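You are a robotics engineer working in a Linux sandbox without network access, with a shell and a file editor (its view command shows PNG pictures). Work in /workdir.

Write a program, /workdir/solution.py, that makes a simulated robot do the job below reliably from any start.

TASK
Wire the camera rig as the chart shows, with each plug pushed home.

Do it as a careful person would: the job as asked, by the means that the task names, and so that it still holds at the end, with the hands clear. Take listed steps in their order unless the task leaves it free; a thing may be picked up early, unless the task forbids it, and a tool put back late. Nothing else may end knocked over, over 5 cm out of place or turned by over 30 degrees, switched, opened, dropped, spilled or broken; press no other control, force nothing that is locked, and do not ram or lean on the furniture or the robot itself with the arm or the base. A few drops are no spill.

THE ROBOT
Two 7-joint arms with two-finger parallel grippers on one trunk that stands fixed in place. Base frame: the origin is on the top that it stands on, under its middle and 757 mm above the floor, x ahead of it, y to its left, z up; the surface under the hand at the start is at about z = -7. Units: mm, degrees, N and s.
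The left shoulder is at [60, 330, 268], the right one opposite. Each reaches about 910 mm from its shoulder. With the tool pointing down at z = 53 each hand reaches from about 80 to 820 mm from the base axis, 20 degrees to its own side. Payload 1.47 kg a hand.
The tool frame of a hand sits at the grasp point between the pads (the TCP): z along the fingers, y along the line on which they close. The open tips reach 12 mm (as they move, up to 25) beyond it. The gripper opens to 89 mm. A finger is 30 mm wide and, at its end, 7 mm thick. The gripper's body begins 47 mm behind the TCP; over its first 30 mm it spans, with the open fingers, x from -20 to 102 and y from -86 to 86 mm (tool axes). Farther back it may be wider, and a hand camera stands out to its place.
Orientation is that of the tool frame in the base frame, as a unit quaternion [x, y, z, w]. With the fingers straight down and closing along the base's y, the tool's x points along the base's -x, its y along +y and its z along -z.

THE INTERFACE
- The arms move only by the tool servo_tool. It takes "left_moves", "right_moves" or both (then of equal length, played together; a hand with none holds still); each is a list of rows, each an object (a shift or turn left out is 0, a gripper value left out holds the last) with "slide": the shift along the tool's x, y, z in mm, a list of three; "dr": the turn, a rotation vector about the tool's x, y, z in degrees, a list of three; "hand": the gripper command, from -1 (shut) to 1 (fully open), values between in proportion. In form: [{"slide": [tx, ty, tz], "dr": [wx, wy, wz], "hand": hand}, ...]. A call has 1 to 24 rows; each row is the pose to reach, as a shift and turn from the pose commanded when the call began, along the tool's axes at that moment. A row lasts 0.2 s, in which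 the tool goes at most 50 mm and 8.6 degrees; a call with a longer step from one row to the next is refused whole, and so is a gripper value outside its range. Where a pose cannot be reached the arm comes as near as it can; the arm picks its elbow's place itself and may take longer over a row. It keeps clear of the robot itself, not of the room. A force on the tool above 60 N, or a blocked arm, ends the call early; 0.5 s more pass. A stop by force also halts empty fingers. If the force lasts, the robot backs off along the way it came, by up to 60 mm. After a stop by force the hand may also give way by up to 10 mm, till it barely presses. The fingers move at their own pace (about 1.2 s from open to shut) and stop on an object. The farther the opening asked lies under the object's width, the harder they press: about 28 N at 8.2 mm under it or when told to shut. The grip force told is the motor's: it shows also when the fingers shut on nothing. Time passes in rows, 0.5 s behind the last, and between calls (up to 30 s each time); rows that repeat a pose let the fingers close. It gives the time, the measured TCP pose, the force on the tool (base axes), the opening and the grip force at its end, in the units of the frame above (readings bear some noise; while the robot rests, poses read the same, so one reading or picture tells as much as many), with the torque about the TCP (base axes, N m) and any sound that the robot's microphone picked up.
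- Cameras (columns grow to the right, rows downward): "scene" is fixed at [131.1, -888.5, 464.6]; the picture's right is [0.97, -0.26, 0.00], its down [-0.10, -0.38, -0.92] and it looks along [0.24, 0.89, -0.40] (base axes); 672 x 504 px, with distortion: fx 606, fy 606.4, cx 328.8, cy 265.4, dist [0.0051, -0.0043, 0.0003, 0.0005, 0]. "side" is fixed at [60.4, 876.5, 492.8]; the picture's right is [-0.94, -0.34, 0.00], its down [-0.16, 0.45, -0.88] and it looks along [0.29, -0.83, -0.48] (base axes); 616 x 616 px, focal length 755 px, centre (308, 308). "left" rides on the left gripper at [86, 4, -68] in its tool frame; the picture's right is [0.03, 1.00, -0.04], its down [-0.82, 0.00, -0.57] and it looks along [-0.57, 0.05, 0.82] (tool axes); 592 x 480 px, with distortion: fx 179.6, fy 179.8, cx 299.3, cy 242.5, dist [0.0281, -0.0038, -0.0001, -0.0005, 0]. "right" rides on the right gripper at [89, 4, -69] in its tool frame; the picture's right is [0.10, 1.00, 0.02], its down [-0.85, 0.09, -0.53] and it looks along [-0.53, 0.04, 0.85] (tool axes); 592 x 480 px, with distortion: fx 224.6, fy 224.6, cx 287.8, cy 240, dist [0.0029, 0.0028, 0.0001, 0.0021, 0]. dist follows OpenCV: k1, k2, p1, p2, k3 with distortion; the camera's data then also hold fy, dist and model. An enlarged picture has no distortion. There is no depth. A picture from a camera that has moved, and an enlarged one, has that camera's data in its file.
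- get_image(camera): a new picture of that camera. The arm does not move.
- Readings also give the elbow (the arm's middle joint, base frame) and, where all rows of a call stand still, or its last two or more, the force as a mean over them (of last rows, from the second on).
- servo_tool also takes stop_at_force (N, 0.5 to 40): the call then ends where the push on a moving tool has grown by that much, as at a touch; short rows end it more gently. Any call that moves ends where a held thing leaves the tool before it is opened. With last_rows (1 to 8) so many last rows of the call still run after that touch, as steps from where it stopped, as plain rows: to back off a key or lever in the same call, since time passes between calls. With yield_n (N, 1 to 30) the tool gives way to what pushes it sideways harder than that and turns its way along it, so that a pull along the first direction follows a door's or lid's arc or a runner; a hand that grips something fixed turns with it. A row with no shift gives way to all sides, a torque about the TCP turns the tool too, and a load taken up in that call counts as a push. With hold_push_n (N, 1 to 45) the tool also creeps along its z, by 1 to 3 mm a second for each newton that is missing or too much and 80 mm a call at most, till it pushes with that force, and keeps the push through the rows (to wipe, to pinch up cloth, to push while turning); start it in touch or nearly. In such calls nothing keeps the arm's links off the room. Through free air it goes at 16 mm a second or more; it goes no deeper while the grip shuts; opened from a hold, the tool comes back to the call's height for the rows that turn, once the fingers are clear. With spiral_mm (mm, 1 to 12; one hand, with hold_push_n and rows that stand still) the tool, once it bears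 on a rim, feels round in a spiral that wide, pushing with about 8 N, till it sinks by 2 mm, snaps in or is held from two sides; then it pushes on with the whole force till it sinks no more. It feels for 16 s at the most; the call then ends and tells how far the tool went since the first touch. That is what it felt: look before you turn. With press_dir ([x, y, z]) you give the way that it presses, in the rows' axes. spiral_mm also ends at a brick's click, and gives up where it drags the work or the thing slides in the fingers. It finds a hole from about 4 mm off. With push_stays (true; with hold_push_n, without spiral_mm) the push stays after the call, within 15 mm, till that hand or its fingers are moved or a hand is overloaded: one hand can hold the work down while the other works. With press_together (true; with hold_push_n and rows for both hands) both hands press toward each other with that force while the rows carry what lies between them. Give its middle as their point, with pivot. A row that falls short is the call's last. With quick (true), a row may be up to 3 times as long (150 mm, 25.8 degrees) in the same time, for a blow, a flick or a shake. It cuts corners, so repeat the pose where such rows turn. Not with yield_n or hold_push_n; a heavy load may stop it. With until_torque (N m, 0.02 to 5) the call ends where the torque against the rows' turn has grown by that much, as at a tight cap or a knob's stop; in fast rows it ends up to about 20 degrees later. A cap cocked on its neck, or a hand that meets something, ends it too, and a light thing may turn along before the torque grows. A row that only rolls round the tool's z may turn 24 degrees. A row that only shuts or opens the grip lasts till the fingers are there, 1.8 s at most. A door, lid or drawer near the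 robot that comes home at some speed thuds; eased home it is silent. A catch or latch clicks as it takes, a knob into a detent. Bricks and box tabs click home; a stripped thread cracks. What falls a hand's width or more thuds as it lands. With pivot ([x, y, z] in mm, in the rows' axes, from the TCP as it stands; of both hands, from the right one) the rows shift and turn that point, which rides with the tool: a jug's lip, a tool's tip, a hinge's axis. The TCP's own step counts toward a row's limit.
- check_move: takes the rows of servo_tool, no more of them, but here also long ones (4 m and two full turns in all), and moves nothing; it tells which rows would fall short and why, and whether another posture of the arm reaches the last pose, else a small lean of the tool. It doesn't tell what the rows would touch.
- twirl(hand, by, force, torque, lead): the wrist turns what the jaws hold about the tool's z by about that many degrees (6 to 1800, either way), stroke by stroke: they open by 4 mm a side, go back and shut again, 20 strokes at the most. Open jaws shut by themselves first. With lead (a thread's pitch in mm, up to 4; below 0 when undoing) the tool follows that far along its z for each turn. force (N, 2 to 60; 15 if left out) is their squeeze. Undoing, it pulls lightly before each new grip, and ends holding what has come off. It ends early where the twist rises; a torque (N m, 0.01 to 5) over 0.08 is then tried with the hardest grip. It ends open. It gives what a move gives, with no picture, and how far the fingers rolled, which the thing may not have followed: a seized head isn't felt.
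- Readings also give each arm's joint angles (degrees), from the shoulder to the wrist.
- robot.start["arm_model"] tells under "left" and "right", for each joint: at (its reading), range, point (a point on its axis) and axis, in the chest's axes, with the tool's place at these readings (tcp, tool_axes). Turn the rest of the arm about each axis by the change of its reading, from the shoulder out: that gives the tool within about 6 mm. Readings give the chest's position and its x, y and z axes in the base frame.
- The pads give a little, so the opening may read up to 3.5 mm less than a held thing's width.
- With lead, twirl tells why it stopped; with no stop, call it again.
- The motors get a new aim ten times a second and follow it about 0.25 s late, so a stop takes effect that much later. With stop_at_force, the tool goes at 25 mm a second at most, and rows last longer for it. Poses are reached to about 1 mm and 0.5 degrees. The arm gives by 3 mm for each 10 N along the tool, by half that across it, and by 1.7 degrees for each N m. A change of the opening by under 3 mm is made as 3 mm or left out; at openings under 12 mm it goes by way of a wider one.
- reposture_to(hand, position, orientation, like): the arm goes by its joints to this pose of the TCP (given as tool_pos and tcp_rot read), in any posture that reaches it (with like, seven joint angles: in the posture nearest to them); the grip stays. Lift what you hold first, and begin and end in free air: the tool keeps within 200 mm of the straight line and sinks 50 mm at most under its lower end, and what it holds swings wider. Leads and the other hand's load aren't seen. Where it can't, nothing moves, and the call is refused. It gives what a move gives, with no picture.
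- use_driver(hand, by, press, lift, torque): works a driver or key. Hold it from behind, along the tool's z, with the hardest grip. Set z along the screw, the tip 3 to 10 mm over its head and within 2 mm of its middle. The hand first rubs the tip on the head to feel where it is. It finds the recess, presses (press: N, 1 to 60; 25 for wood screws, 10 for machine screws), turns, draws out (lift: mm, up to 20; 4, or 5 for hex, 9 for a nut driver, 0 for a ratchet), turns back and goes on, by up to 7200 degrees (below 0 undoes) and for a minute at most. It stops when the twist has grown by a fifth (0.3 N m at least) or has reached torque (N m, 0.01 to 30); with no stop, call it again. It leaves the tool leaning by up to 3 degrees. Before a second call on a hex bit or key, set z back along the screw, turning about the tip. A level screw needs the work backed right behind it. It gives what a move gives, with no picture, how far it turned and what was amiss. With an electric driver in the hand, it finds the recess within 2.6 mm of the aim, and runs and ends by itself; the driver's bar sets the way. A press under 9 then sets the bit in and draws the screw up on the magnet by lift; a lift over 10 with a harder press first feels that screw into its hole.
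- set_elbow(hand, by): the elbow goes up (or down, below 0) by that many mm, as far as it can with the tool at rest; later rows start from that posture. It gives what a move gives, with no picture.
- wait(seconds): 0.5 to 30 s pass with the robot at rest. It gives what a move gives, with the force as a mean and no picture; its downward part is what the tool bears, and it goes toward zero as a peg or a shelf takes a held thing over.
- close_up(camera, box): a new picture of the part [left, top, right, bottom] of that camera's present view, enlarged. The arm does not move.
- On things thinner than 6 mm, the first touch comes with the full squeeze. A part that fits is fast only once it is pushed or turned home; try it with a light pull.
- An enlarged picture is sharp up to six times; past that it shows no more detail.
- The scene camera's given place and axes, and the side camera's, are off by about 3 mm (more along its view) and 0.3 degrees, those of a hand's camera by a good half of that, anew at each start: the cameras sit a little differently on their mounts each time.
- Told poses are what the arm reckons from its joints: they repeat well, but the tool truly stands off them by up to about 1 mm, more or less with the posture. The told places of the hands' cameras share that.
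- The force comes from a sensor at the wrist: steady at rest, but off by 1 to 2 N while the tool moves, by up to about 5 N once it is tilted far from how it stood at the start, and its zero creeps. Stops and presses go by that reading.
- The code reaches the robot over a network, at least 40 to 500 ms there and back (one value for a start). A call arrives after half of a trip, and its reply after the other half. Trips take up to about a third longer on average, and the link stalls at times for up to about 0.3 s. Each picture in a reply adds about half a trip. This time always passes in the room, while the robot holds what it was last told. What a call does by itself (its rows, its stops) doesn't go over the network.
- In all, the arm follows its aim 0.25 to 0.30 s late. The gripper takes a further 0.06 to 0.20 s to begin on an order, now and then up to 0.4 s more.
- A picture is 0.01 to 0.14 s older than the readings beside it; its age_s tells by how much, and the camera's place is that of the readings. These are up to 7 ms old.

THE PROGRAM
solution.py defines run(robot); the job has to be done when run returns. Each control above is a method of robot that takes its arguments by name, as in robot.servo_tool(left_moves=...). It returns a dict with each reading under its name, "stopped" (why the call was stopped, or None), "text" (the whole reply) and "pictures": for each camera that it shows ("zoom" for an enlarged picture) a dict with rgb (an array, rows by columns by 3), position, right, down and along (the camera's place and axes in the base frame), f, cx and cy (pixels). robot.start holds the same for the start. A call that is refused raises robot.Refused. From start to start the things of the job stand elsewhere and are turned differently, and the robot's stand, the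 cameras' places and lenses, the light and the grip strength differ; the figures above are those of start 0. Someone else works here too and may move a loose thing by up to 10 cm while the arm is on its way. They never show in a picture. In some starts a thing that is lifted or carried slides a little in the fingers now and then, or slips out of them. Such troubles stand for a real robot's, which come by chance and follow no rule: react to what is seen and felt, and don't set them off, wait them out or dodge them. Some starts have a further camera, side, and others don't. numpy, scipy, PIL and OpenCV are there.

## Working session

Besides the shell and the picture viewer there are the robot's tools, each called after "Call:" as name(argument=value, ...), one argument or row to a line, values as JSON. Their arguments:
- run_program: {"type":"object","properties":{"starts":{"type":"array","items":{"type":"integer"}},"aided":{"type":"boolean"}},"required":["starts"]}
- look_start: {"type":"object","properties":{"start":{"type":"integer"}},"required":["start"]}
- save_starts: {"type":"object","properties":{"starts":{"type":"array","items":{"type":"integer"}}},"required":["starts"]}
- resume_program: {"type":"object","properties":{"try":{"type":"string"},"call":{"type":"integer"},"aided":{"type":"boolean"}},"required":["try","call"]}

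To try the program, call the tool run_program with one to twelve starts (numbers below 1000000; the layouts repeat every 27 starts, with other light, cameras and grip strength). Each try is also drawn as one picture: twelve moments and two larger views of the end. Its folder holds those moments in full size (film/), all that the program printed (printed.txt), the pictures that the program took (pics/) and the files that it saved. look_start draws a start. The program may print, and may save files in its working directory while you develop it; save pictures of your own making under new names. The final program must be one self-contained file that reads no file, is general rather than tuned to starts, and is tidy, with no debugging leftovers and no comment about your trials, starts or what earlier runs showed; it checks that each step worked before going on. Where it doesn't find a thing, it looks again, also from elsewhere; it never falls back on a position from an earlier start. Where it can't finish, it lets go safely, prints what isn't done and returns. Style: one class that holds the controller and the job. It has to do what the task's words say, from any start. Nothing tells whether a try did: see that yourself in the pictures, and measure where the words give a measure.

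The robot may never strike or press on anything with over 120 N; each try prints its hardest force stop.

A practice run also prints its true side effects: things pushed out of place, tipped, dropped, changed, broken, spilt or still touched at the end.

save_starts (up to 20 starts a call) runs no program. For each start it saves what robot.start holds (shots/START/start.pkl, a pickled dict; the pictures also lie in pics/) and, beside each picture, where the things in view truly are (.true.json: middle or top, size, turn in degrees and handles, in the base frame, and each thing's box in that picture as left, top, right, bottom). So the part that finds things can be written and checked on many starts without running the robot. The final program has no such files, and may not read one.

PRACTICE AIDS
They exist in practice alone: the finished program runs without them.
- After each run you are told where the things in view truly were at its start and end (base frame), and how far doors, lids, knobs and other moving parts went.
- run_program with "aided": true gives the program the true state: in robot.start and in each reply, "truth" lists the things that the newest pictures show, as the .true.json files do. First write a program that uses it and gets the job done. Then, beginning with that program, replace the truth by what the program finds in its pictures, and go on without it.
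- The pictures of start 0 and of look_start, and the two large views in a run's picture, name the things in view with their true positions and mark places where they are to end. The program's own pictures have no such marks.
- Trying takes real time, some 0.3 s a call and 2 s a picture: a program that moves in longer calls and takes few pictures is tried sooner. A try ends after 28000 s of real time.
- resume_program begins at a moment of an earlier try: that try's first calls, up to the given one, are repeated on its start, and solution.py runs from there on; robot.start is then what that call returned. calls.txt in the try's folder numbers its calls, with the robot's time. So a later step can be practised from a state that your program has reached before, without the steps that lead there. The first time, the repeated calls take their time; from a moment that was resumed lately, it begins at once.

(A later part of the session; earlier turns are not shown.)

```bash
cd /workdir && cat src/a_vision.py | head -330
```

```text
"""Wires the camera rig: six leads, each from its device to its socket on the controller.

The hand cameras find the rig, its sockets and the loose plugs. Each plug is taken from above,
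measured in the fingers, felt into its socket and pushed till it snaps; then it is looked at.
Lengths are in mm, angles in degrees and forces in N. The rig's frame has its origin on the mat
under the middle of the controller's face, x into the rig and y to the left. A pose is
(x, y, z, yaw, pitch, roll); a level hand has its fingers down and its camera behind them, and a
hand's yaw counts the whole turns of its wrist.
"""

from contextlib import suppress
from itertools import combinations, permutations, product
from types import SimpleNamespace as Record

import cv2
import numpy as np
from scipy import ndimage
from scipy.optimize import least_squares
from scipy.spatial.transform import Rotation

# The robot.
HANDS = ("left", "right")
SIDE = {"left": 1, "right": -1}
OTHER = {"left": "right", "right": "left"}
SHOULDER = {"left": np.array([60.0, 330.0]), "right": np.array([60.0, -330.0])}
FINGERS_DOWN = np.diag([-1.0, 1.0, -1.0])
FULL_OPENING = 89.0
TIP_REACH = 25.0
FINGER_WIDTH, FINGER_THICKNESS = 31.0, 7.0
UP = np.array([0.0, 0.0, 1.0])

# The parts at their nominal size; all of them share one scale, which is measured.
BODY_LENGTH, BOOT_LENGTH, BODY_HEIGHT = 32.0, 10.3, 12.5
CORD, CORD_LENGTH = 4.0, 400.0
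JACK = Record(round=True, width=12.6, pin=29.2, hole=(7.1, 7.1))
USB = Record(round=False, width=18.0, pin=9.0, hole=(12.75, 5.25))
BARREL = Record(round=True, width=12.6, pin=9.5, hole=(6.25, 6.25))
NETWORK = Record(round=False, width=18.0, pin=13.0, hole=(12.45, 8.75))
SMALL_JACK = Record(round=True, width=12.6, pin=13.5, hole=(4.25, 4.25))
PLUGS = {"red": JACK, "blue": USB, "black": BARREL, "green": NETWORK, "white": USB, "yellow": SMALL_JACK}
# Against the mat: the hue, how far that may be off, and the strength.
TINTS = {"red": (13, 26, 1.0), "yellow": (72, 18, 1.1), "green": (126, 22, 0.72), "blue": (235, 34, 0.48)}
GREY_HUE = 32.0

# The rig from left to right, which is the chart from top to bottom.
SOCKET_KINDS = (JACK, USB, BARREL, NETWORK, USB, SMALL_JACK)
DEVICE_NAMES = ("STOP BUTTON", "CAMERA A", "POWER", "NETWORK", "CAMERA B", "LOAD CELL")
PORT_NAMES = ("STOP", "USB 1", "DC IN", "LAN", "USB 2", "FORCE")
DEVICE_PLACES = np.array([390.0, 295.0, 200.0, -200.0, -295.0, -390.0])
PORT_PLACES = np.array([105.0, 63.0, 21.0, -21.0, -63.0, -105.0])
SOCKET_HEIGHT = 33.0

# The way of working.
REACH = (200.0, 690.0)  # from the shoulder, with the fingers straight down
ARM_ROOM, TRUNK_ROOM = 150.0, 125.0  # from the other shoulder, and from the robot's middle
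WOUND_UP, ELBOW_OUT = (100, 75, 100), (45, -65, -55)  # angles of an arm's three upper joints
ELBOW_HEIGHT = 520.0  # at which an upper arm leans well off the upright
TWIST = (-35.0, 385.0)  # of the hand, outward from the line from the shoulder
GRIP_BACK = 9.0  # of the fingers' middle behind the body's middle
GRIP_HEIGHT, CARRY_HEIGHT, HOVER_HEIGHT, FREE_HEIGHT = 26.0, 80.0, 150.0, 230.0  # of the TCP over the mat
LEAN = -20.0  # the pitch of a hand that works near the robot's foot
SAG = 0.5  # of a hand that feels its way ahead
NO_PLACE = 2000.0  # the cost of finding no place for a plug
WIDE_OPENING = 38.0  # for letting go on the mat
TOUCH_FORCE, DRAG_FORCE, SNAG_FORCE, PUSH_FORCE = 4.0, 6.0, 10.0, 48.0
CORD_STEP = 5.0  # between the points of a traced cord


# ---------------------------------------------------------------------------------- geometry

def turn(yaw, pitch=0.0, roll=0.0):
    """Axes with x toward the heading yaw, the nose up by pitch and the left side up by roll."""
    return Rotation.from_euler("ZYX", np.stack([yaw, -pitch, roll], -1), degrees=True).as_matrix()


def angles(axes):
    return Rotation.from_matrix(axes).as_euler("ZYX", degrees=True) * [1, -1, 1]


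def make_pose(place, yaw, pitch=0.0, roll=0.0):
    return np.r_[place, yaw, pitch, roll].astype(float)


def shifted(pose, ahead=0.0, left=0.0, up=0.0):
    return pose + np.r_[turn(pose[3]) @ [ahead, left, up], 0, 0, 0]


def at_height(pose, z):
    return np.r_[pose[:2], z, pose[3:]]


def flat(pose):
    """A pose as seen from above: (x, y, heading)."""
    return pose[[0, 1, 3]]


def distance(one, other):
    """The distance between two points or poses, as seen from above."""
    return float(np.linalg.norm(one[:2] - other[:2]))


def heading(vector):
    return float(np.degrees(np.arctan2(vector[1], vector[0])))


def wrap(angle, middle=0.0):
    return (angle - middle + 180.0) % 360.0 - 180.0 + middle


def ramp(value, zero, one):
    return np.clip((value - zero) / (one - zero), 0.0, 1.0)


def lattice(*axes):
    """Every combination of the values given for each axis, as rows."""
    return np.stack(np.meshgrid(*axes, indexing="ij"), -1).reshape(-1, len(axes)).astype(float)


def span(reach, step):
    return np.arange(-reach, reach + step / 2, step)


def intersect(rays):
    """The point nearest to rays that are given as (origin, point on the ray)."""
    matrix, vector = np.zeros((3, 3)), np.zeros(3)
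    for origin, point in rays:
        way = (point - origin) / np.linalg.norm(point - origin)
        across = np.eye(3) - np.outer(way, way)
        matrix += across
        vector += across @ origin
    return np.linalg.solve(matrix, vector)


# ----------------------------------------------------------------------------------- cameras

def make_view(picture, tcp, tool):
    """A hand camera's picture with its lens, its pose and the tool's pose."""
    return Record(
        rgb=np.asarray(picture["rgb"]),
        position=np.array(picture["position"], float),
        axes=np.array([picture["right"], picture["down"], picture["along"]], float),
        focal=np.array([picture["f"], picture.get("fy", picture["f"])], float),
        centre=np.array([picture["cx"], picture["cy"]], float),
        dist=np.array(picture.get("dist", np.zeros(5)), float),
        tcp=tcp,
        tool=tool,
    )


def remount(view, error):
    """The view with its camera shifted and turned by six numbers in the tool's axes."""
    fixed = Record(**vars(view))
    fixed.position = view.position + view.tool @ error[:3]
    fixed.axes = view.axes @ Rotation.from_rotvec(view.tool @ error[3:], degrees=True).as_matrix().T
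    return fixed


def project(view, points):
    local = (np.asarray(points, float) - view.position) @ view.axes.T
    flat = np.clip(local[..., :2] / np.maximum(local[..., 2:], 1e-3), -2.2, 2.2)
    if view.dist.any():
        k1, k2, p1, p2, k3 = view.dist
        x, y = flat[..., 0], flat[..., 1]
        r = np.minimum(x * x + y * y, 5.0)
        gain = 1 + r * (k1 + r * (k2 + r * k3))
        flat = np.stack([x * gain + 2 * p1 * x * y + p2 * (r + 2 * x * x),
                         y * gain + p1 * (r + 2 * y * y) + 2 * p2 * x * y], -1)
    return flat * view.focal + view.centre


def read(image, pixels):
    """The values of a one-channel image at (column, row) positions."""
    return ndimage.map_coordinates(image, [pixels[..., 1], pixels[..., 0]], order=1, mode="nearest")


def rectify(view, points):
    """The colours at a grid of points, and which of the points show above the finger tips."""
    pixels = project(view, points).astype(np.float32)
    height, width = view.rgb.shape[:2]
    seen = np.all((pixels > 1) & (pixels < [width - 2, height - 2]), axis=-1)
    rays = (points - view.position) @ view.tool
    eye = (view.position - view.tcp) @ view.tool
    seen &= rays[..., 0] * (TIP_REACH + 2 - eye[2]) > (FINGER_WIDTH / 2 + 2 - eye[0]) * rays[..., 2]
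    return cv2.remap(view.rgb.astype(np.float32), pixels[..., 0], pixels[..., 1], cv2.INTER_LINEAR), seen


def mount_error(view, opening):
    """How far the camera is off its given pose, from the open fingers' outline; None if unclear."""
    edges = []
    for side in (-1, 1):
        pad = side * opening / 2
        edges += [([15.0, pad + side * 7.1, z], [0, side, 0], [0, 0, 1]) for z in np.linspace(-3, 7, 8)]
        edges += [([15.0, pad + side * y, 9.66], [0, 0, 1], [0, 1, 0]) for y in np.linspace(3.6, 6, 5)]
        edges += [([x, pad, 10.65], [0, -side, 0], [1, 0, 0]) for x in np.linspace(-9, 9, 10)]
        edges += [([-15.47, pad, z], [0, -side, 0], [0, 0, 1]) for z in np.linspace(-14, 4, 8)]
    points, outward, along = (np.array(part, float) @ view.tool.T for part in zip(*edges))
    points += view.tcp
    light = cv2.GaussianBlur(view.rgb.astype(np.float32).mean(-1) + 20, (0, 0), 0.7)

    shifts = lattice(*[span(6.75, 0.75)] * 3)
    moved = points - (shifts @ view.tool.T)[:, None]
    ratio = read(light, project(view, moved + 0.8 * outward)) / read(light, project(view, moved - 0.8 * outward))
    error = np.r_[shifts[np.minimum(np.log(ratio), 0.7).mean(1).argmax()], 0, 0, 0]

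    def misfit(trial, found, normal):
        off = ((project(remount(view, trial), points) - found) * normal).sum(1)
        return np.r_[off / 0.4, trial[:3] / 2.0, trial[3:] / 0.2]

    for reach in (1.5, 0.8):
        fixed, steps = remount(view, error), span(reach, 0.05)
        profiles = read(light, project(fixed, points[:, None] + steps[:, None] * outward[:, None]))
        slope = ndimage.gaussian_filter1d(profiles, 3, axis=1, order=1, mode="nearest")
        found = project(fixed, points + steps[slope.argmax(1), None] * outward)
        normal = (project(fixed, points + along) - project(fixed, points))[:, ::-1] * [1, -1]
        normal /= np.linalg.norm(normal, axis=1, keepdims=True)
        fit = least_squares(misfit, error, loss="soft_l1", args=(found, normal))
        error = fit.x
    return error if np.percentile(np.abs(fit.fun[:-6]), 70) < 1.5 else None


# ------------------------------------------------------------------------------------ the rig

def rough_rig(views):
    """Finds the dark controller between two pale devices from above: (score, face's middle, yaw)."""
    step, best = 3.0, (-np.inf, None, None)
    ahead, left = np.meshgrid(np.arange(270, 750, step), np.arange(-620, 620, step), indexing="ij")

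    def patch(image, depth, offset, half_depth, half_width):
        mean = cv2.blur(image, (int(2 * half_width / step) | 1, int(2 * half_depth / step) | 1))
        return np.roll(mean, (-round(depth / step), -round(offset / step)), (0, 1))

    for yaw in span(24, 1.0):
        points = np.stack([ahead, left, np.full_like(ahead, 63.0)], -1) @ turn(yaw).T
        total, count = np.zeros(ahead.shape, np.float32), np.zeros(ahead.shape, np.float32)
        for view in views:
            colours, seen = rectify(view, points)
            light = np.log(colours.mean(-1) + 5)
            total += (light - np.median(light[seen])) * seen
            count += seen
        light = total / np.maximum(count, 1)
        score = 0.3 * (patch(light, -35, 0, 10, 130) + patch(light, 85, 0, 10, 130)) - patch(light, 33, 0, 33, 128)
        for place in DEVICE_PLACES[2:4]:
            score += 0.3 * patch(light, 35, place, 35, 37) - 0.1 * patch(light, 85, place, 10, 37)
        score, points = score[15:-35, 90:-90], points[15:-35, 90:-90]
        at = np.unravel_index(score.argmax(), score.shape)
        if score[at] > best[0]:
            best = (float(score[at]), points[at] * [1, 1, 0], float(yaw))
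    return best


def chart_colours(view, strip):
    """The leads' colours in the chart's rows, from a strip of points down its middle; None if unclear."""
    colours, _ = rectify(view, strip)
    r, g, b = np.log((colours + 8.0) / (np.median(colours, axis=(0, 1)) + 8.0)).mean(1).T
    tints = ndimage.gaussian_filter1d([r - 2 * g + b, g - np.maximum(r, b), b - np.maximum(r, g)], 2)
    red, green, blue = tints.argmax(1)
    if tints.max(1).min() < 0.15 or green <= red:
        return None
    row = round(3 * (blue - red) / (green - red))
    upper, lower = ("blue", "white") if row == 1 else ("white", "blue")
    return ("red", upper, "black", "green", lower, "yellow") if row in (1, 4) else None


def socket_match(view, middle, axes, kind, dark_face, reach, step):
    """How well a socket's hole and rim match at each place on the face within reach (across, up)."""
    margin = [int((size / 2 + 3.6) / step) for size in kind.hole]
    y, z = np.meshgrid(*[np.arange(-n, n + 1) * step for n in margin])
    if kind.round:
        outside = np.hypot(y, z) - kind.hole[0] / 2
    else:
        outside = np.maximum(np.abs(y) - kind.hole[0] / 2, np.abs(z) - kind.hole[1] / 2)
    rim, face = (0.5 + 0.5 * np.tanh((outside - edge) / 0.35) for edge in (0.0, 0.7))
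    y, z = np.meshgrid(*[np.arange(-n - round(r / step), n + round(r / step) + 1) * step
                         for n, r in zip(margin, reach)])
    colours, _ = rectify(view, middle + np.stack([0 * y, y, z], -1) @ axes.T)
    image, pattern = (colours.mean(-1), rim - 0.85 * face) if dark_face else (colours.max(-1), rim + 0.15 * face)
    return cv2.matchTemplate(image, pattern.astype(np.float32), cv2.TM_CCOEFF_NORMED)


def find_socket(view, guess, axes, kind, dark_face, reach):
    """The socket's middle on the face through guess, and how well it matches. axes bear the scale."""
    step = 0.1 if reach < 5 else 0.2
    match = socket_match(view, guess, axes, kind, dark_face, (reach, reach), step)
    row, column = np.unravel_index(match.argmax(), match.shape)
    offset = np.array([0, column - match.shape[1] // 2, row - match.shape[0] // 2]) * step
    return guess + axes @ offset, float(match.max())


def find_port_row(view, middle, axes):
    """Rough places of the controller's six sockets on a face that is only roughly known."""
    step = 0.4
    matches = [cv2.dilate(socket_match(view, middle, axes, kind, True, (160, 36), step), np.ones((5, 5)))
               for kind in SOCKET_KINDS]
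    best, places = -np.inf, None
    for stretch, slant in lattice(1 + span(0.14, 0.01), span(0.05, 0.01)):
        offsets = np.outer(PORT_PLACES, [0, stretch, slant])
        total = sum(np.roll(match, (-round(z / step), -round(y / step)), (0, 1))
                    for match, (_, y, z) in zip(matches, offsets))
        if total.max() > best:
            best = total.max()
            row, column = np.unravel_index(total.argmax(), total.shape)
            places = offsets + np.array([0, column - total.shape[1] // 2, row - total.shape[0] // 2]) * step
    return middle + places @ axes.T


def fit_ports(views, origin, yaw):
    """Triangulates the controller's sockets: their places, the rig's yaw and scale; None if unclear."""
    scale = 1.0
    guesses = [find_port_row(view, origin + SOCKET_HEIGHT * UP, turn(yaw)) for view in views]
    for _ in range(3):
        found = [[find_socket(view, place, turn(yaw) * scale, kind, True, 3.0)
                  for place, kind in zip(places, SOCKET_KINDS)] for view, places in zip(views, guesses)]
        points = np.array([intersect([(view.position, row[k][0]) for view, row in zip(views, found)])
                           for k in range(len(SOCKET_KINDS))])
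        middle = points.mean(0)
        line = PORT_PLACES @ (points - middle) / (PORT_PLACES @ PORT_PLACES)
        scale, yaw = float(np.linalg.norm(line)), heading(line) - 90.0
        guesses = [middle + np.outer(PORT_PLACES, line)] * len(views)
    quality = np.median([match for row in found for _, match in row])
    if quality < 0.6 or np.abs(points - guesses[0]).max() > 1.0 or abs(scale - 1) > 0.1:
        return None
    return Record(places=guesses[0], yaw=yaw, scale=scale)


def fit_device_socket(views, guess, axes, kind):
    """Triangulates a device's socket near guess; None if unclear."""
    found = [find_socket(view, guess, axes, kind, False, 8.0) for view in views]
    place = intersect([(view.position, point) for view, (point, _) in zip(views, found)])
    return place if min(match for _, match in found) > 0.45 and np.linalg.norm(place - guess) < 7 else None
```

```bash
cd /workdir && sed -n 331,548p src/a_vision.py; cat src/b_plan.py
```

```text
# ---------------------------------------------------------------------------------- the leads

def colour_shares(rgb, mat):
    """For each lead, a number that is 0 for the mat, in shade too, and 1 for the lead's colour."""
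    r, g, b = np.moveaxis(np.log((rgb + 8.0) / (mat + 8.0)), -1, 0)
    light, strength, hue = (r + g + b) / 3, np.hypot(r - g, g - b), np.degrees(np.arctan2(g - b, r - g))
    shares = {colour: ramp(strength / full, 0.3, 0.65) * ramp(np.abs(wrap(hue - middle)), off + 12, off)
              for colour, (middle, off, full) in TINTS.items()}
    off_grey = strength * np.abs(np.sin(np.radians(hue - GREY_HUE)))
    grey = ramp(r - b, 0.07, 0.16) * ramp(strength, 0.55, 0.42) * ramp(off_grey, 0.23, 0.15)
    dark = ramp(r - b, -0.02, 0.06) * ramp(strength, 0.5, 0.38) * ramp(light, -0.55, -0.8)
    shares["white"] = grey * ramp(light, -0.05, 0.2)
    shares["black"] = np.maximum(grey * ramp(light, -0.2, -0.5), dark)
    return shares


def mat_extent(colours, seen, step):
    """Which cells of a view from above lie within the edges of the mat."""
    logs = np.log(cv2.blur(colours, (5, 5)) + 8.0)
    blueness = logs[..., 2] - logs[..., 0]
    like_mat = seen & (np.abs(blueness - np.median(blueness[seen][::7])) < 0.1)
    solid = cv2.findNonZero(cv2.morphologyEx(like_mat.astype(np.uint8), cv2.MORPH_OPEN, np.ones([int(8 / step)] * 2)))
    hull = cv2.fillConvexPoly(np.zeros(seen.shape, np.uint8), cv2.convexHull(solid), 1)
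    return seen & (cv2.erode(hull | ~seen, np.ones((3, 3))) > 0)


def make_plan(views, origin, yaw, depth, across, step, is_mat):
    """A view from straight above of the level through origin, with each lead's share of each cell."""
    x, y = np.meshgrid(np.arange(*depth, step), np.arange(*across, step))
    points = origin + np.stack([x, y, 0 * x], -1) @ turn(yaw).T
    plan = Record(corner=points[0, 0], axes=turn(yaw), step=step, points=points, eye=views[0].position,
                  shares={colour: np.zeros(x.shape, np.float32) for colour in PLUGS})
    on_mat = is_mat(points)
    for view in views:
        colours, seen = rectify(view, points)
        seen &= on_mat
        if seen.sum() * step ** 2 < 2500:
            continue
        seen = mat_extent(colours, seen, step)
        colours[~seen] = np.median(colours[seen][::7], axis=0)
        small = cv2.resize(colours, None, fx=step / 3, fy=step / 3, interpolation=cv2.INTER_AREA)
        small = cv2.medianBlur(np.pad(small, ((20, 20), (20, 20), (0, 0)), "reflect").astype(np.uint8), 41)
        mat = cv2.resize(cv2.blur(small.astype(np.float32), (5, 5))[20:-20, 20:-20], x.shape[::-1])
        for colour, share in colour_shares(cv2.GaussianBlur(colours, (0, 0), 0.7), mat).items():
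            plan.shares[colour][seen] = share[seen]
    plan.ridges = {colour: cv2.GaussianBlur(share, (0, 0), 1.0 / step) for colour, share in plan.shares.items()}
    plan.leads = np.max(list(plan.ridges.values()), axis=0)
    return plan


def cells(plan, points):
    """(column, row) in a plan of points in the base frame."""
    return (points[..., :2] - plan.corner[:2]) @ plan.axes[:2, :2] / plan.step


def placed(poses, outline):
    """The points of an outline (ahead, left) at a pose (x, y, heading), or at each of many."""
    angle = np.radians(poses[..., 2:3])
    cos, sin = np.cos(angle), np.sin(angle)
    return np.stack([poses[..., 0:1] + cos * outline[:, 0] - sin * outline[:, 1],
                     poses[..., 1:2] + sin * outline[:, 0] + cos * outline[:, 1]], -1)


def erase(image, plan, pose, back, front, half_width):
    """Clears a rectangle at a pose (x, y, heading) in an image of the plan."""
    corners = np.array([[back, -half_width], [back, half_width], [front, half_width], [front, -half_width]])
    cv2.fillConvexPoly(image, cells(plan, placed(pose, corners)).round().astype(np.int32), 0)


def plug_pattern(kind, scale):
    """Points round a plug's middle, and weights that add up to about 1.3 where it lies."""
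    half, side = BODY_LENGTH / 2, kind.width / 2
    parts = [
        (lattice(np.linspace(1 - half, half - 1, 11), np.linspace(0.9 - side, side - 0.9, 5)), 1.0),
        (lattice(-half - np.arange(2, 21, 2), [-1, 1]), 0.35),
        (lattice(np.linspace(2 - half, half - 2, 8), [-side - 1.5, side + 1.5]), -0.3),
        (lattice(-half - np.array([4, 7, 10]), [-5.2, 5.2]), -0.25),
        (lattice(half + np.array([1.5, 3.5, 7, 12, 17]), [-4, -1.3, 1.3, 4]), -0.4),
    ]
    weights = np.concatenate([np.full(len(points), weight / len(points)) for points, weight in parts])
    return np.concatenate([points for points, _ in parts]) * scale, weights


def find_plugs(plan, colour, scale):
    """The plugs of that colour in a plan, best first, each with its body's middle and its heading."""
    share, kind, plugs = plan.shares[colour].copy(), PLUGS[colour], []
    outline, weights = plug_pattern(kind, scale)

    def scores(poses):
        return read(share, cells(plan, placed(poses, outline))) @ weights

    stride = max(1, round(2.0 / plan.step))
    for _ in range(4):
        bulk = cv2.GaussianBlur(share, (0, 0), 5.0 / plan.step)[::stride, ::stride].ravel()
        thickest = np.argsort(-bulk)[:600]
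        seeds = plan.points[::stride, ::stride].reshape(-1, 3)[thickest[bulk[thickest] > 0.5], :2]
        if not len(seeds):
            break
        trials = np.concatenate([np.c_[seeds, np.full(len(seeds), angle)] for angle in range(0, 360, 10)])
        pose = trials[scores(trials).argmax()]
        for step in (1.0, 0.5, 0.25):
            trials = pose + lattice(span(2 * step, step), span(2 * step, step), span(6 * step, 2 * step))
            fits = scores(trials)
            pose = trials[fits > fits.max() - 0.004].mean(0)
        if fits.max() < 0.75:
            break
        erase(share, plan, pose, -BODY_LENGTH / 2 - 2, BODY_LENGTH / 2 + 2, kind.width / 2 + 0.5)
        erase(share, plan, pose, -BODY_LENGTH / 2 - BOOT_LENGTH - 4, 0, 4.5)
        plugs.append(Record(colour=colour, pose=make_pose([*pose[:2], plan.corner[2]], wrap(pose[2])),
                            score=float(fits.max()), plan=plan))
    return sorted(plugs, key=lambda plug: -plug.score)


def plug_parts(kind, scale):
    """Points that span a plug's body, boot, pin and first bit of cord, round the body's middle."""
    bearings = np.radians(np.arange(7.5, 360, 15))
    circle = np.c_[np.cos(bearings), np.sin(bearings)]

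    def ring(x, size, is_round):
        half = np.broadcast_to(size, 2) / 2
        radius = half[0] if is_round else 1.0
        return np.c_[np.full(len(circle), x), circle * radius + np.sign(circle) * (half - radius)]

    end, body, pin = BODY_LENGTH / 2, np.array([kind.width, BODY_HEIGHT]), np.array(kind.hole) - 0.75
    parts = [
        [ring(side * (end - back), body - 2 + 2 * back, kind.round) for side in (-1, 1) for back in (0, 1)],
        [ring(-end, 7.9, True), ring(-end - BOOT_LENGTH, 5.2, True)],
        [ring(end + kind.pin - back, pin - (back == 0) * 1.5 * kind.round, kind.round) for back in (0, 1, kind.pin)],
        [ring(-end, CORD, True), ring(-end - 3 * BOOT_LENGTH, CORD, True)],
    ]
    return [np.concatenate(rings) * scale for rings in parts]


def plug_outline(view, kind, scale, middle, axes):
    """Points of a plug, in its own frame, that make its outline in a view, and their outward ways."""
    hulls, points, normals = [], [], []
    for part in plug_parts(kind, scale):
        pixels = project(view, middle + part @ axes.T).astype(np.float32)
        order = cv2.convexHull(pixels, returnPoints=False)[:, 0]
        hulls.append((part[np.r_[order, order[0]]], pixels[np.r_[order, order[0]]]))
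    per_mm = view.focal[0] / ((middle - view.position) @ view.axes[2])
    body, boot, pin, cord = hulls
    for (corners, pixels), covers in ((body, [boot, cord]), (boot, [body, cord]), (pin, [body])):
        run = np.r_[0, np.cumsum(np.linalg.norm(np.diff(pixels, axis=0), axis=1))]
        for at in np.arange(0.1, run[-1], 0.8 * per_mm):
            k = np.searchsorted(run, at) - 1
            part, way = (at - run[k]) / (run[k + 1] - run[k]), pixels[k + 1] - pixels[k]
            normal = np.array([way[1], -way[0]]) / np.linalg.norm(way) * per_mm
            outside = (pixels[k] + part * way + 0.7 * normal).tolist()
            if all(cv2.pointPolygonTest(other, outside, False) < 0 for _, other in covers):
                points.append(corners[k] + part * (corners[k + 1] - corners[k]))
                normals.append(normal)
    return np.array(points), np.array(normals)


def edge_meter(view, middle, axes):
    """A function that tells how strong a thing's edges are at pixels of a view, to the mat or to anything."""
    logs = np.log(cv2.GaussianBlur(view.rgb.astype(np.float32), (0, 0), 1.0) + 8.0)
    images = [logs.mean(-1), 2 * (logs[..., 0] - logs[..., 1]), 2 * (logs[..., 1] - logs[..., 2])]
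    behind = project(view, middle + lattice(np.arange(-55, -18, 3), span(40, 3), [0]) @ axes.T)
    light = read(images[0], behind)
    images = [image - np.median(read(image, behind)[light >= np.percentile(light, 25)]) for image in images]
    solid = np.maximum(ramp(np.hypot(*images[1:]), 0.1, 0.36), ramp(images[0], -0.8, -1.2))

    def contrast(at, outward, reach, to_mat):
        step = sum((read(image, at + reach * outward) - read(image, at - reach * outward)) ** 2 for image in images)
        inside, outside = read(solid, at - 0.8 * outward), read(solid, at + 0.8 * outward)
        return np.sqrt(step) * ramp(inside - outside * to_mat, 0.1, 0.45)

    return contrast


def fit_plug(views, kind, scale, guess, trials, doubt, held=False):
    """Fits a plug's outline to the edges in the views; the sides of a held plug don't count.

    trials are rough changes of the guessed pose to start from, in its own axes; doubt is how far
    each of the six may well be off. Gives the pose, the change and the share of the outline seen.
    """
    base = turn(*guess[3:])
    meters = [edge_meter(view, guess[:3], base) for view in views]

    def moved(change):
        return guess[:3] + change[..., :3] @ base.T, base @ turn(*change[..., 3:].T)

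    def outline(view, change):
        points, normals = plug_outline(view, kind, scale, *moved(change))
        shank = np.abs(points[:, 0] / scale - (BODY_LENGTH + kind.pin) / 2) < kind.pin / 2 - 3
        keep = ~(held & (shank | (np.abs(points[:, 1]) > kind.width / 2 * scale - 1.2)))
        return points[keep], normals[keep], np.abs(points[keep, 0] / scale - BODY_LENGTH / 2) > 1.1

    def pixels(view, points, change):
        middle, axes = moved(change)
        return project(view, middle[..., None, :] + points @ np.swapaxes(axes, -1, -2))

    def misfit(change, edges):
        offs = [((pixels(edge.view, edge.points, change) - edge.found) * edge.normals).sum(1)
                / (edge.normals ** 2).sum(1) for edge in edges]
        return np.concatenate([edge.weight * np.arctan(off / 0.5) for edge, off in zip(edges, offs)] + [change / doubt])

    rough = -0.003 * ((trials / doubt) ** 2).sum(1)
    for view, contrast in zip(views, meters):
        points, normals, to_mat = (part[::2] for part in outline(view, trials.mean(0)))
        rough += ramp(contrast(pixels(view, points, trials), normals, 0.7, to_mat), 0.1, 0.4).mean(1)
    change = trials[rough.argmax()]
    for reach in (1.5, 1.0, 0.6):
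        edges, steps = [], span(reach, 0.05)
        for view, contrast in zip(views, meters):
            points, normals, to_mat = outline(view, change)
            lines = pixels(view, points, change)[:, None] + steps[:, None] * normals[:, None]
            profiles = ndimage.gaussian_filter1d(contrast(lines, normals[:, None], 0.3, to_mat[:, None]), 2, axis=1)
            best = profiles.argmax(1)
            edges.append(Record(view=view, points=points, normals=normals, found=lines[np.arange(len(best)), best],
                                weight=ramp(profiles.max(1), 0.08, 0.25), near=np.abs(steps[best]) < 0.5))
        change = least_squares(misfit, change, args=(edges,), max_nfev=15).x
    middle, axes = moved(change)
    return Record(pose=make_pose(middle, *angles(axes)), change=change,
                  seen=float(np.mean([(edge.weight * edge.near).mean() for edge in edges])))


def fit_loose_plug(views, kind, scale, guess):
    """The pose of a plug that may lie raised, tilted or rolled, from one view behind and one beside it."""
    level = fit_plug(views[:1], kind, scale, guess, lattice(span(9, 1), span(3, 1), [0], span(6, 2), [0], [0]),
                     np.array([5, 3, 0.1, 5, 0.1, 0.1]))
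    to_eye = (views[0].position - level.pose[:3]) @ turn(level.pose[3])
    fits = []
    for roll in (0,) if kind.round else (0, 30, -30, 60, -60, 90):
        trials = lattice(span(1.5, 1.5), span(2.4, 1.2), np.arange(0, 22, 3), [0], span(30, 6), [roll])
        trials[:, :2] += np.outer(trials[:, 2], to_eye[:2] / to_eye[2])
        fits.append(fit_plug(views, kind, scale, level.pose, trials, np.array([15, 8, 10, 5, 15, 60])))
        if fits[-1].seen > 0.75:
            break
    return max(fits, key=lambda fit: fit.seen - 0.03 * (abs(fit.pose[5]) > 20))


def follow(plan, colour, start, length):
    """Poses (x, y, heading) along a cord, backward from a start and under other leads, as far as it shows."""
    bends, behind = span(24, 3.0), lattice(-CORD_STEP * np.arange(0.5, 4.1, 0.5), [0])
    path, lost, shown = [start], 0, 1
    while len(path) * CORD_STEP < length and lost < 4:
        trials = path[-1] + lattice([0], [0], bends)
        own, any_lead = (read(image, cells(plan, placed(trials, behind))) @ np.linspace(0.22, 0.03, len(behind))
                         for image in (plan.ridges[colour], plan.leads))
        best = (own + 0.35 * (any_lead - own) * (own.max() < 0.4) - 0.002 * np.abs(bends)).argmax()
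        path.append(np.r_[placed(trials[best], behind)[1], trials[best, 2]])
        if own[best] > 0.2:
            lost, shown = 0, len(path)
        else:
            lost += 0.3 if any_lead[best] > 0.5 else 1
    return np.array(path[:shown])


def trace_cord(plug):
    """Poses (x, y, heading toward the plug) along the half of a cord that is next to a plug."""
    start = shifted(on_plan(plug.plan, plug.pose), -BODY_LENGTH / 2 - BOOT_LENGTH)
    return follow(plug.plan, plug.colour, flat(start), CORD_LENGTH / 2)


def cord_ends(plan, colour):
    """The two ends of the longest run of a cord in a plan, as stand-ins for plugs that don't show."""
    ridge, longest, about = plan.ridges[colour], [], [0, 0, 180]
    seeds = plan.points[ridge > 0.7][:, :2]
    for seed in seeds[::len(seeds) // 30 + 1]:
        trials = np.r_[seed, 0] + lattice([0], [0], np.arange(0, 180, 6))
        start = trials[read(ridge, cells(plan, placed(trials, lattice(span(14, 2), [0])))).sum(1).argmax()]
        run = np.vstack([follow(plan, colour, start + about, CORD_LENGTH)[:0:-1] - about,
                         follow(plan, colour, start, CORD_LENGTH)])
        longest = max(longest, run, key=len)
    runs = (longest, longest[::-1] + about) if len(longest) > 15 else ()
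    return [Record(colour=colour, pose=make_pose([*run[0, :2], plan.corner[2]], wrap(run[0, 2])), score=0.0,
                   plan=plan, cord=run[5:45]) for run in runs]


def buried(plug):
    """How far behind a plug's middle its lead runs under other ones."""
    plan, pose = plug.plan, on_plan(plug.plan, plug.pose)
    others = np.max([share for colour, share in plan.shares.items() if colour != plug.colour], axis=0)
    hidden = cv2.blur(others - plan.shares[plug.colour], [int(2.5 / plan.step)] * 2)
    body = np.arange(2 - BODY_LENGTH / 2, BODY_LENGTH / 2 + BOOT_LENGTH, 2.0)
    half_widths = np.where(body < BODY_LENGTH / 2 - 1, PLUGS[plug.colour].width / 2 - 2.5, 0)
    points = [placed(flat(pose), lattice([-back], np.linspace(-half, half, 5)))
              for back, half in zip(body, half_widths)]
    points += list(placed(plug.cord[:28], lattice(span(2, 1), [0])))
    behind = np.r_[body, BODY_LENGTH / 2 + BOOT_LENGTH + CORD_STEP * np.arange(len(points) - len(body))]
    return behind[read(hidden, cells(plan, np.array(points))).max(1) > 0.3]


def is_overlaid(plug):
    """Whether another lead lies over a plug where the fingers would take it."""
    return np.count_nonzero(np.abs(buried(plug) - GRIP_BACK) < FINGER_WIDTH / 2 + 2) > 0


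def find_cord(plan, colour, guess):
    """The stretch of a cord (x, y, heading) that lies nearest to a guess; None if there is none."""
    offsets = lattice(span(12, 0.5), span(20, 4))
    trials = np.c_[placed(guess, offsets[:, :1] * [0, 1]), guess[2] + offsets[:, 1]]
    support = read(plan.shares[colour], cells(plan, placed(trials, lattice(span(14, 2), span(2, 1))))).mean(1)
    best = (support - np.abs(offsets) @ [0.01, 0.002]).argmax()
    return trials[best] if support[best] > 0.45 else None


def on_plan(plan, pose):
    """The pose at which a thing shows in a plan, if it stands higher than the plan's level."""
    ray = pose[:3] - plan.eye
    return make_pose(plan.eye + ray * (plan.corner[2] - plan.eye[2]) / ray[2], pose[3])


def is_left_end(plug, other):
    """Whether a plug is the left one once its lead is laid as a plain U that opens toward the rig."""
    mine, theirs = (cord[:26][-1] for cord in (plug.cord, other.cord))
    chord = heading(theirs - mine)
    return mine[2] - theirs[2] + wrap(chord - mine[2] - 180) + wrap(theirs[2] - chord) > 0


# ----------------------------------------------------------------------------------- planning

def stretch(hand, pose):
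    return float(np.linalg.norm(pose[:2] - SHOULDER[hand]))


def strain(hand, pose):
    """0 for a pose that the arm takes with ease, growing to 1 at the limits of its reach and twist."""
    twist = SIDE[hand] * (pose[3] - heading(pose[:2] - SHOULDER[hand]))
    lean = pose[4] * np.cos(np.radians(twist))
    radius = stretch(hand, pose) - lean * (5.0 if lean > 0 else 2.5)
    return max(0.0, 1 - min((twist - TWIST[0]) / 25, (TWIST[1] - twist) / 25,
                            (radius - REACH[0]) / 25, (REACH[1] - radius) / 120,
                            (stretch(OTHER[hand], pose) - ARM_ROOM) / 35, (np.hypot(*pose[:2]) - TRUNK_ROOM) / 25))


def wound(pose, like):
    """The pose with so many whole turns added that its yaw comes nearest to like."""
    return np.r_[pose[:3], wrap(pose[3], like), pose[4:]]


def holds(pose):
    """Each hand that can take a pose, with the pose as that hand's wrist would be wound."""
    ways = [(hand, wound(pose, SIDE[hand] * like)) for hand in HANDS for like in (0, 360)]
    return [(hand, way) for hand, way in ways if strain(hand, way) <= 1]


def waypoints(hand, start, goal, pace):
    """Poses from start to goal, a row apart, on a line that bends round the shoulder."""
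    way = goal - start
    count = int(max(np.linalg.norm(way[:3]) / pace, np.linalg.norm(way[3:]) / 7.0)) + 1
    poses = start + np.outer(np.arange(1, count + 1) / count, way)
    least = min(stretch(hand, start), stretch(hand, goal), REACH[0] + 30)
    for pose in poses:
        pose[:2] = SHOULDER[hand] + (pose[:2] - SHOULDER[hand]) * np.clip(least / stretch(hand, pose), 1, 1.3)
    return list(poses)


def hand_outline(pose, opening):
    """Points on the underside of the fingers, the gripper and its camera at a pose."""
    half, edge = opening / 2, FINGER_WIDTH / 2
    levels = [(-edge, edge, half + FINGER_THICKNESS, 0), (-edge, edge, half + 12, 15), (-edge, edge, half + 20, 30),
              (-edge, edge, 48, 45), (-edge, edge, 64, 60), (-22, 22, 52, 72), (-38, 38, 52, 105),
              (0, 62, 18, 98), (-112, 0, 22, 88)]
    points = np.concatenate([lattice(np.linspace(back, front, 5), np.linspace(-side, side, 7), [height - TIP_REACH])
                             for back, front, side, height in levels])
    return pose[:3] + points @ turn(*pose[3:]).T


def clutter(plan, plug, cord=()):
    """An image of the plan that is 1 on all leads, but for one plug and the given poses of its cord."""
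    own, kind = plan.shares[plug.colour].copy(), PLUGS[plug.colour]
    pose, end = flat(on_plan(plan, plug.pose)), BODY_LENGTH / 2 + 3
    erase(own, plan, pose, -end, end, kind.width / 2 + 1.5)
    erase(own, plan, pose, -end - BOOT_LENGTH, 0, 5.0)
    for stretch_of_cord in cord:
        erase(own, plan, stretch_of_cord, -4, 4, CORD / 2 + 1.2)
    others = np.max([share for colour, share in plan.shares.items() if colour != plug.colour], axis=0)
    erase(others, plan, pose, end - 5, end + kind.pin, kind.hole[0] / 2 + 1.0)
    return np.maximum(own, cv2.morphologyEx(others, cv2.MORPH_OPEN, np.ones([int(2.5 / plan.step)] * 2)))


def covered(image, plan, poses, back, front, sides, step=1.0):
    """The area that is set in an image of the plan, within a rectangle at each of the poses."""
    points = lattice(np.arange(back, front + 0.1, step), np.arange(min(sides), max(sides) + 0.1, step))
    return step * step * read(image, cells(plan, placed(poses, points))).sum(-1)


def landings(plan, plug, cord, grip, width, wary):
    """Ways to put the open fingers down at a grip, or to slide them to a plug, as (pose, opening), best first.

    They keep off other plugs and the plug's own cord; if wary, off other cords too.
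    """
    strangers = clutter(plan, plug, cord)
    own, block = clutter(plan, plug) - strangers, np.ones([int(7 / plan.step)] * 2)
    bulk = cv2.blur(cv2.dilate(cv2.morphologyEx(strangers, cv2.MORPH_OPEN, block), block), block.shape)
    obstacles, ways, reach = bulk + strangers * (1.0 if wary else 0.15), [], FINGER_WIDTH / 2 + 2
    for ahead, *gaps in lattice(np.arange(-55, 46, 5) if width > 2 * CORD else [0], [2.0, 4.5], [2.0, 4.5]):
        pose = flat(shifted(grip, ahead, TIP_REACH * np.sin(np.radians(grip[5]))))
        inner = width / 2 + np.array(gaps)
        cost = max(0.8 * ahead, -0.3 * ahead) + 12 * (ahead != 0) + 2 * (9 - sum(gaps))
        cost += covered(strangers, plan, pose, -reach, reach, inner * [1, -1]) * (1.0 if wary else 0.3)
        for sides in (inner[:, None] + [-1, FINGER_THICKNESS + 1]) * [[1], [-1]]:
            cost += covered(obstacles, plan, pose, -reach, reach, sides)
            cost += covered(own, plan, pose, -reach, max(0, -ahead), sides)
        ways.append((cost, shifted(grip, ahead, (gaps[0] - gaps[1]) / 2), inner.sum()))
    return [way[1:] for way in sorted(ways, key=lambda way: way[0])]


def hanging_loop(ends, ahead):
    """About where a lead comes to lie that is plugged in at both ends, as points seen from above."""
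    sag = 290 - 0.5 * np.linalg.norm(ends[0] - ends[1])
    t = np.linspace(0, 1, 60)[:, None]
    loop = ends[0] + (ends[1] - ends[0]) * t * t * (3 - 2 * t) - ahead * (42 + 3 * sag * t * (1 - t))
    return np.vstack([ends[0], loop, ends[1]])[:, :2]


def harm(loop, plugs, others):
    """How much it covers, sweeps and drags another lead if a lead is first brought from plugs to loop."""
    swept = cv2.convexHull(np.vstack([loop] + [plug.cord[:, :2] for plug in plugs]).astype(np.float32))
    cost = 0.0
    for other in others:
        depths = np.array([cv2.pointPolygonTest(swept, point[:2].tolist(), True) for point in other.cord])
        inside, clearance = ramp(depths, -25, 10), np.linalg.norm(loop - other.pose[:2], axis=1).min()
        cost += 0.5 * inside[0] + 0.3 * inside.mean() + ramp(clearance, 50, 15)
    for plug in plugs if others else []:
        along = cells(plug.plan, placed(plug.cord, lattice(span(2, 1), [0])))
        hidden = read(plug.plan.shares[others[0].colour], along) * (1 - read(plug.plan.shares[plug.colour], along))
        cost += 0.7 * ramp(hidden.sum(), 1.5, 4)
    return cost


def lead_order(loops, plugs):
    """The order of the leads in which the earlier ones upset the later ones least; slack ones first."""
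    costs = {(first, later): harm(loops[first], plugs[first], plugs[later])
             + np.linalg.norm(loops[first][0] - loops[first][-1]) / 300 for first, later in permutations(loops, 2)}
    return min(permutations(loops), key=lambda order: sum(costs[pair] for pair in combinations(order, 2)))
```

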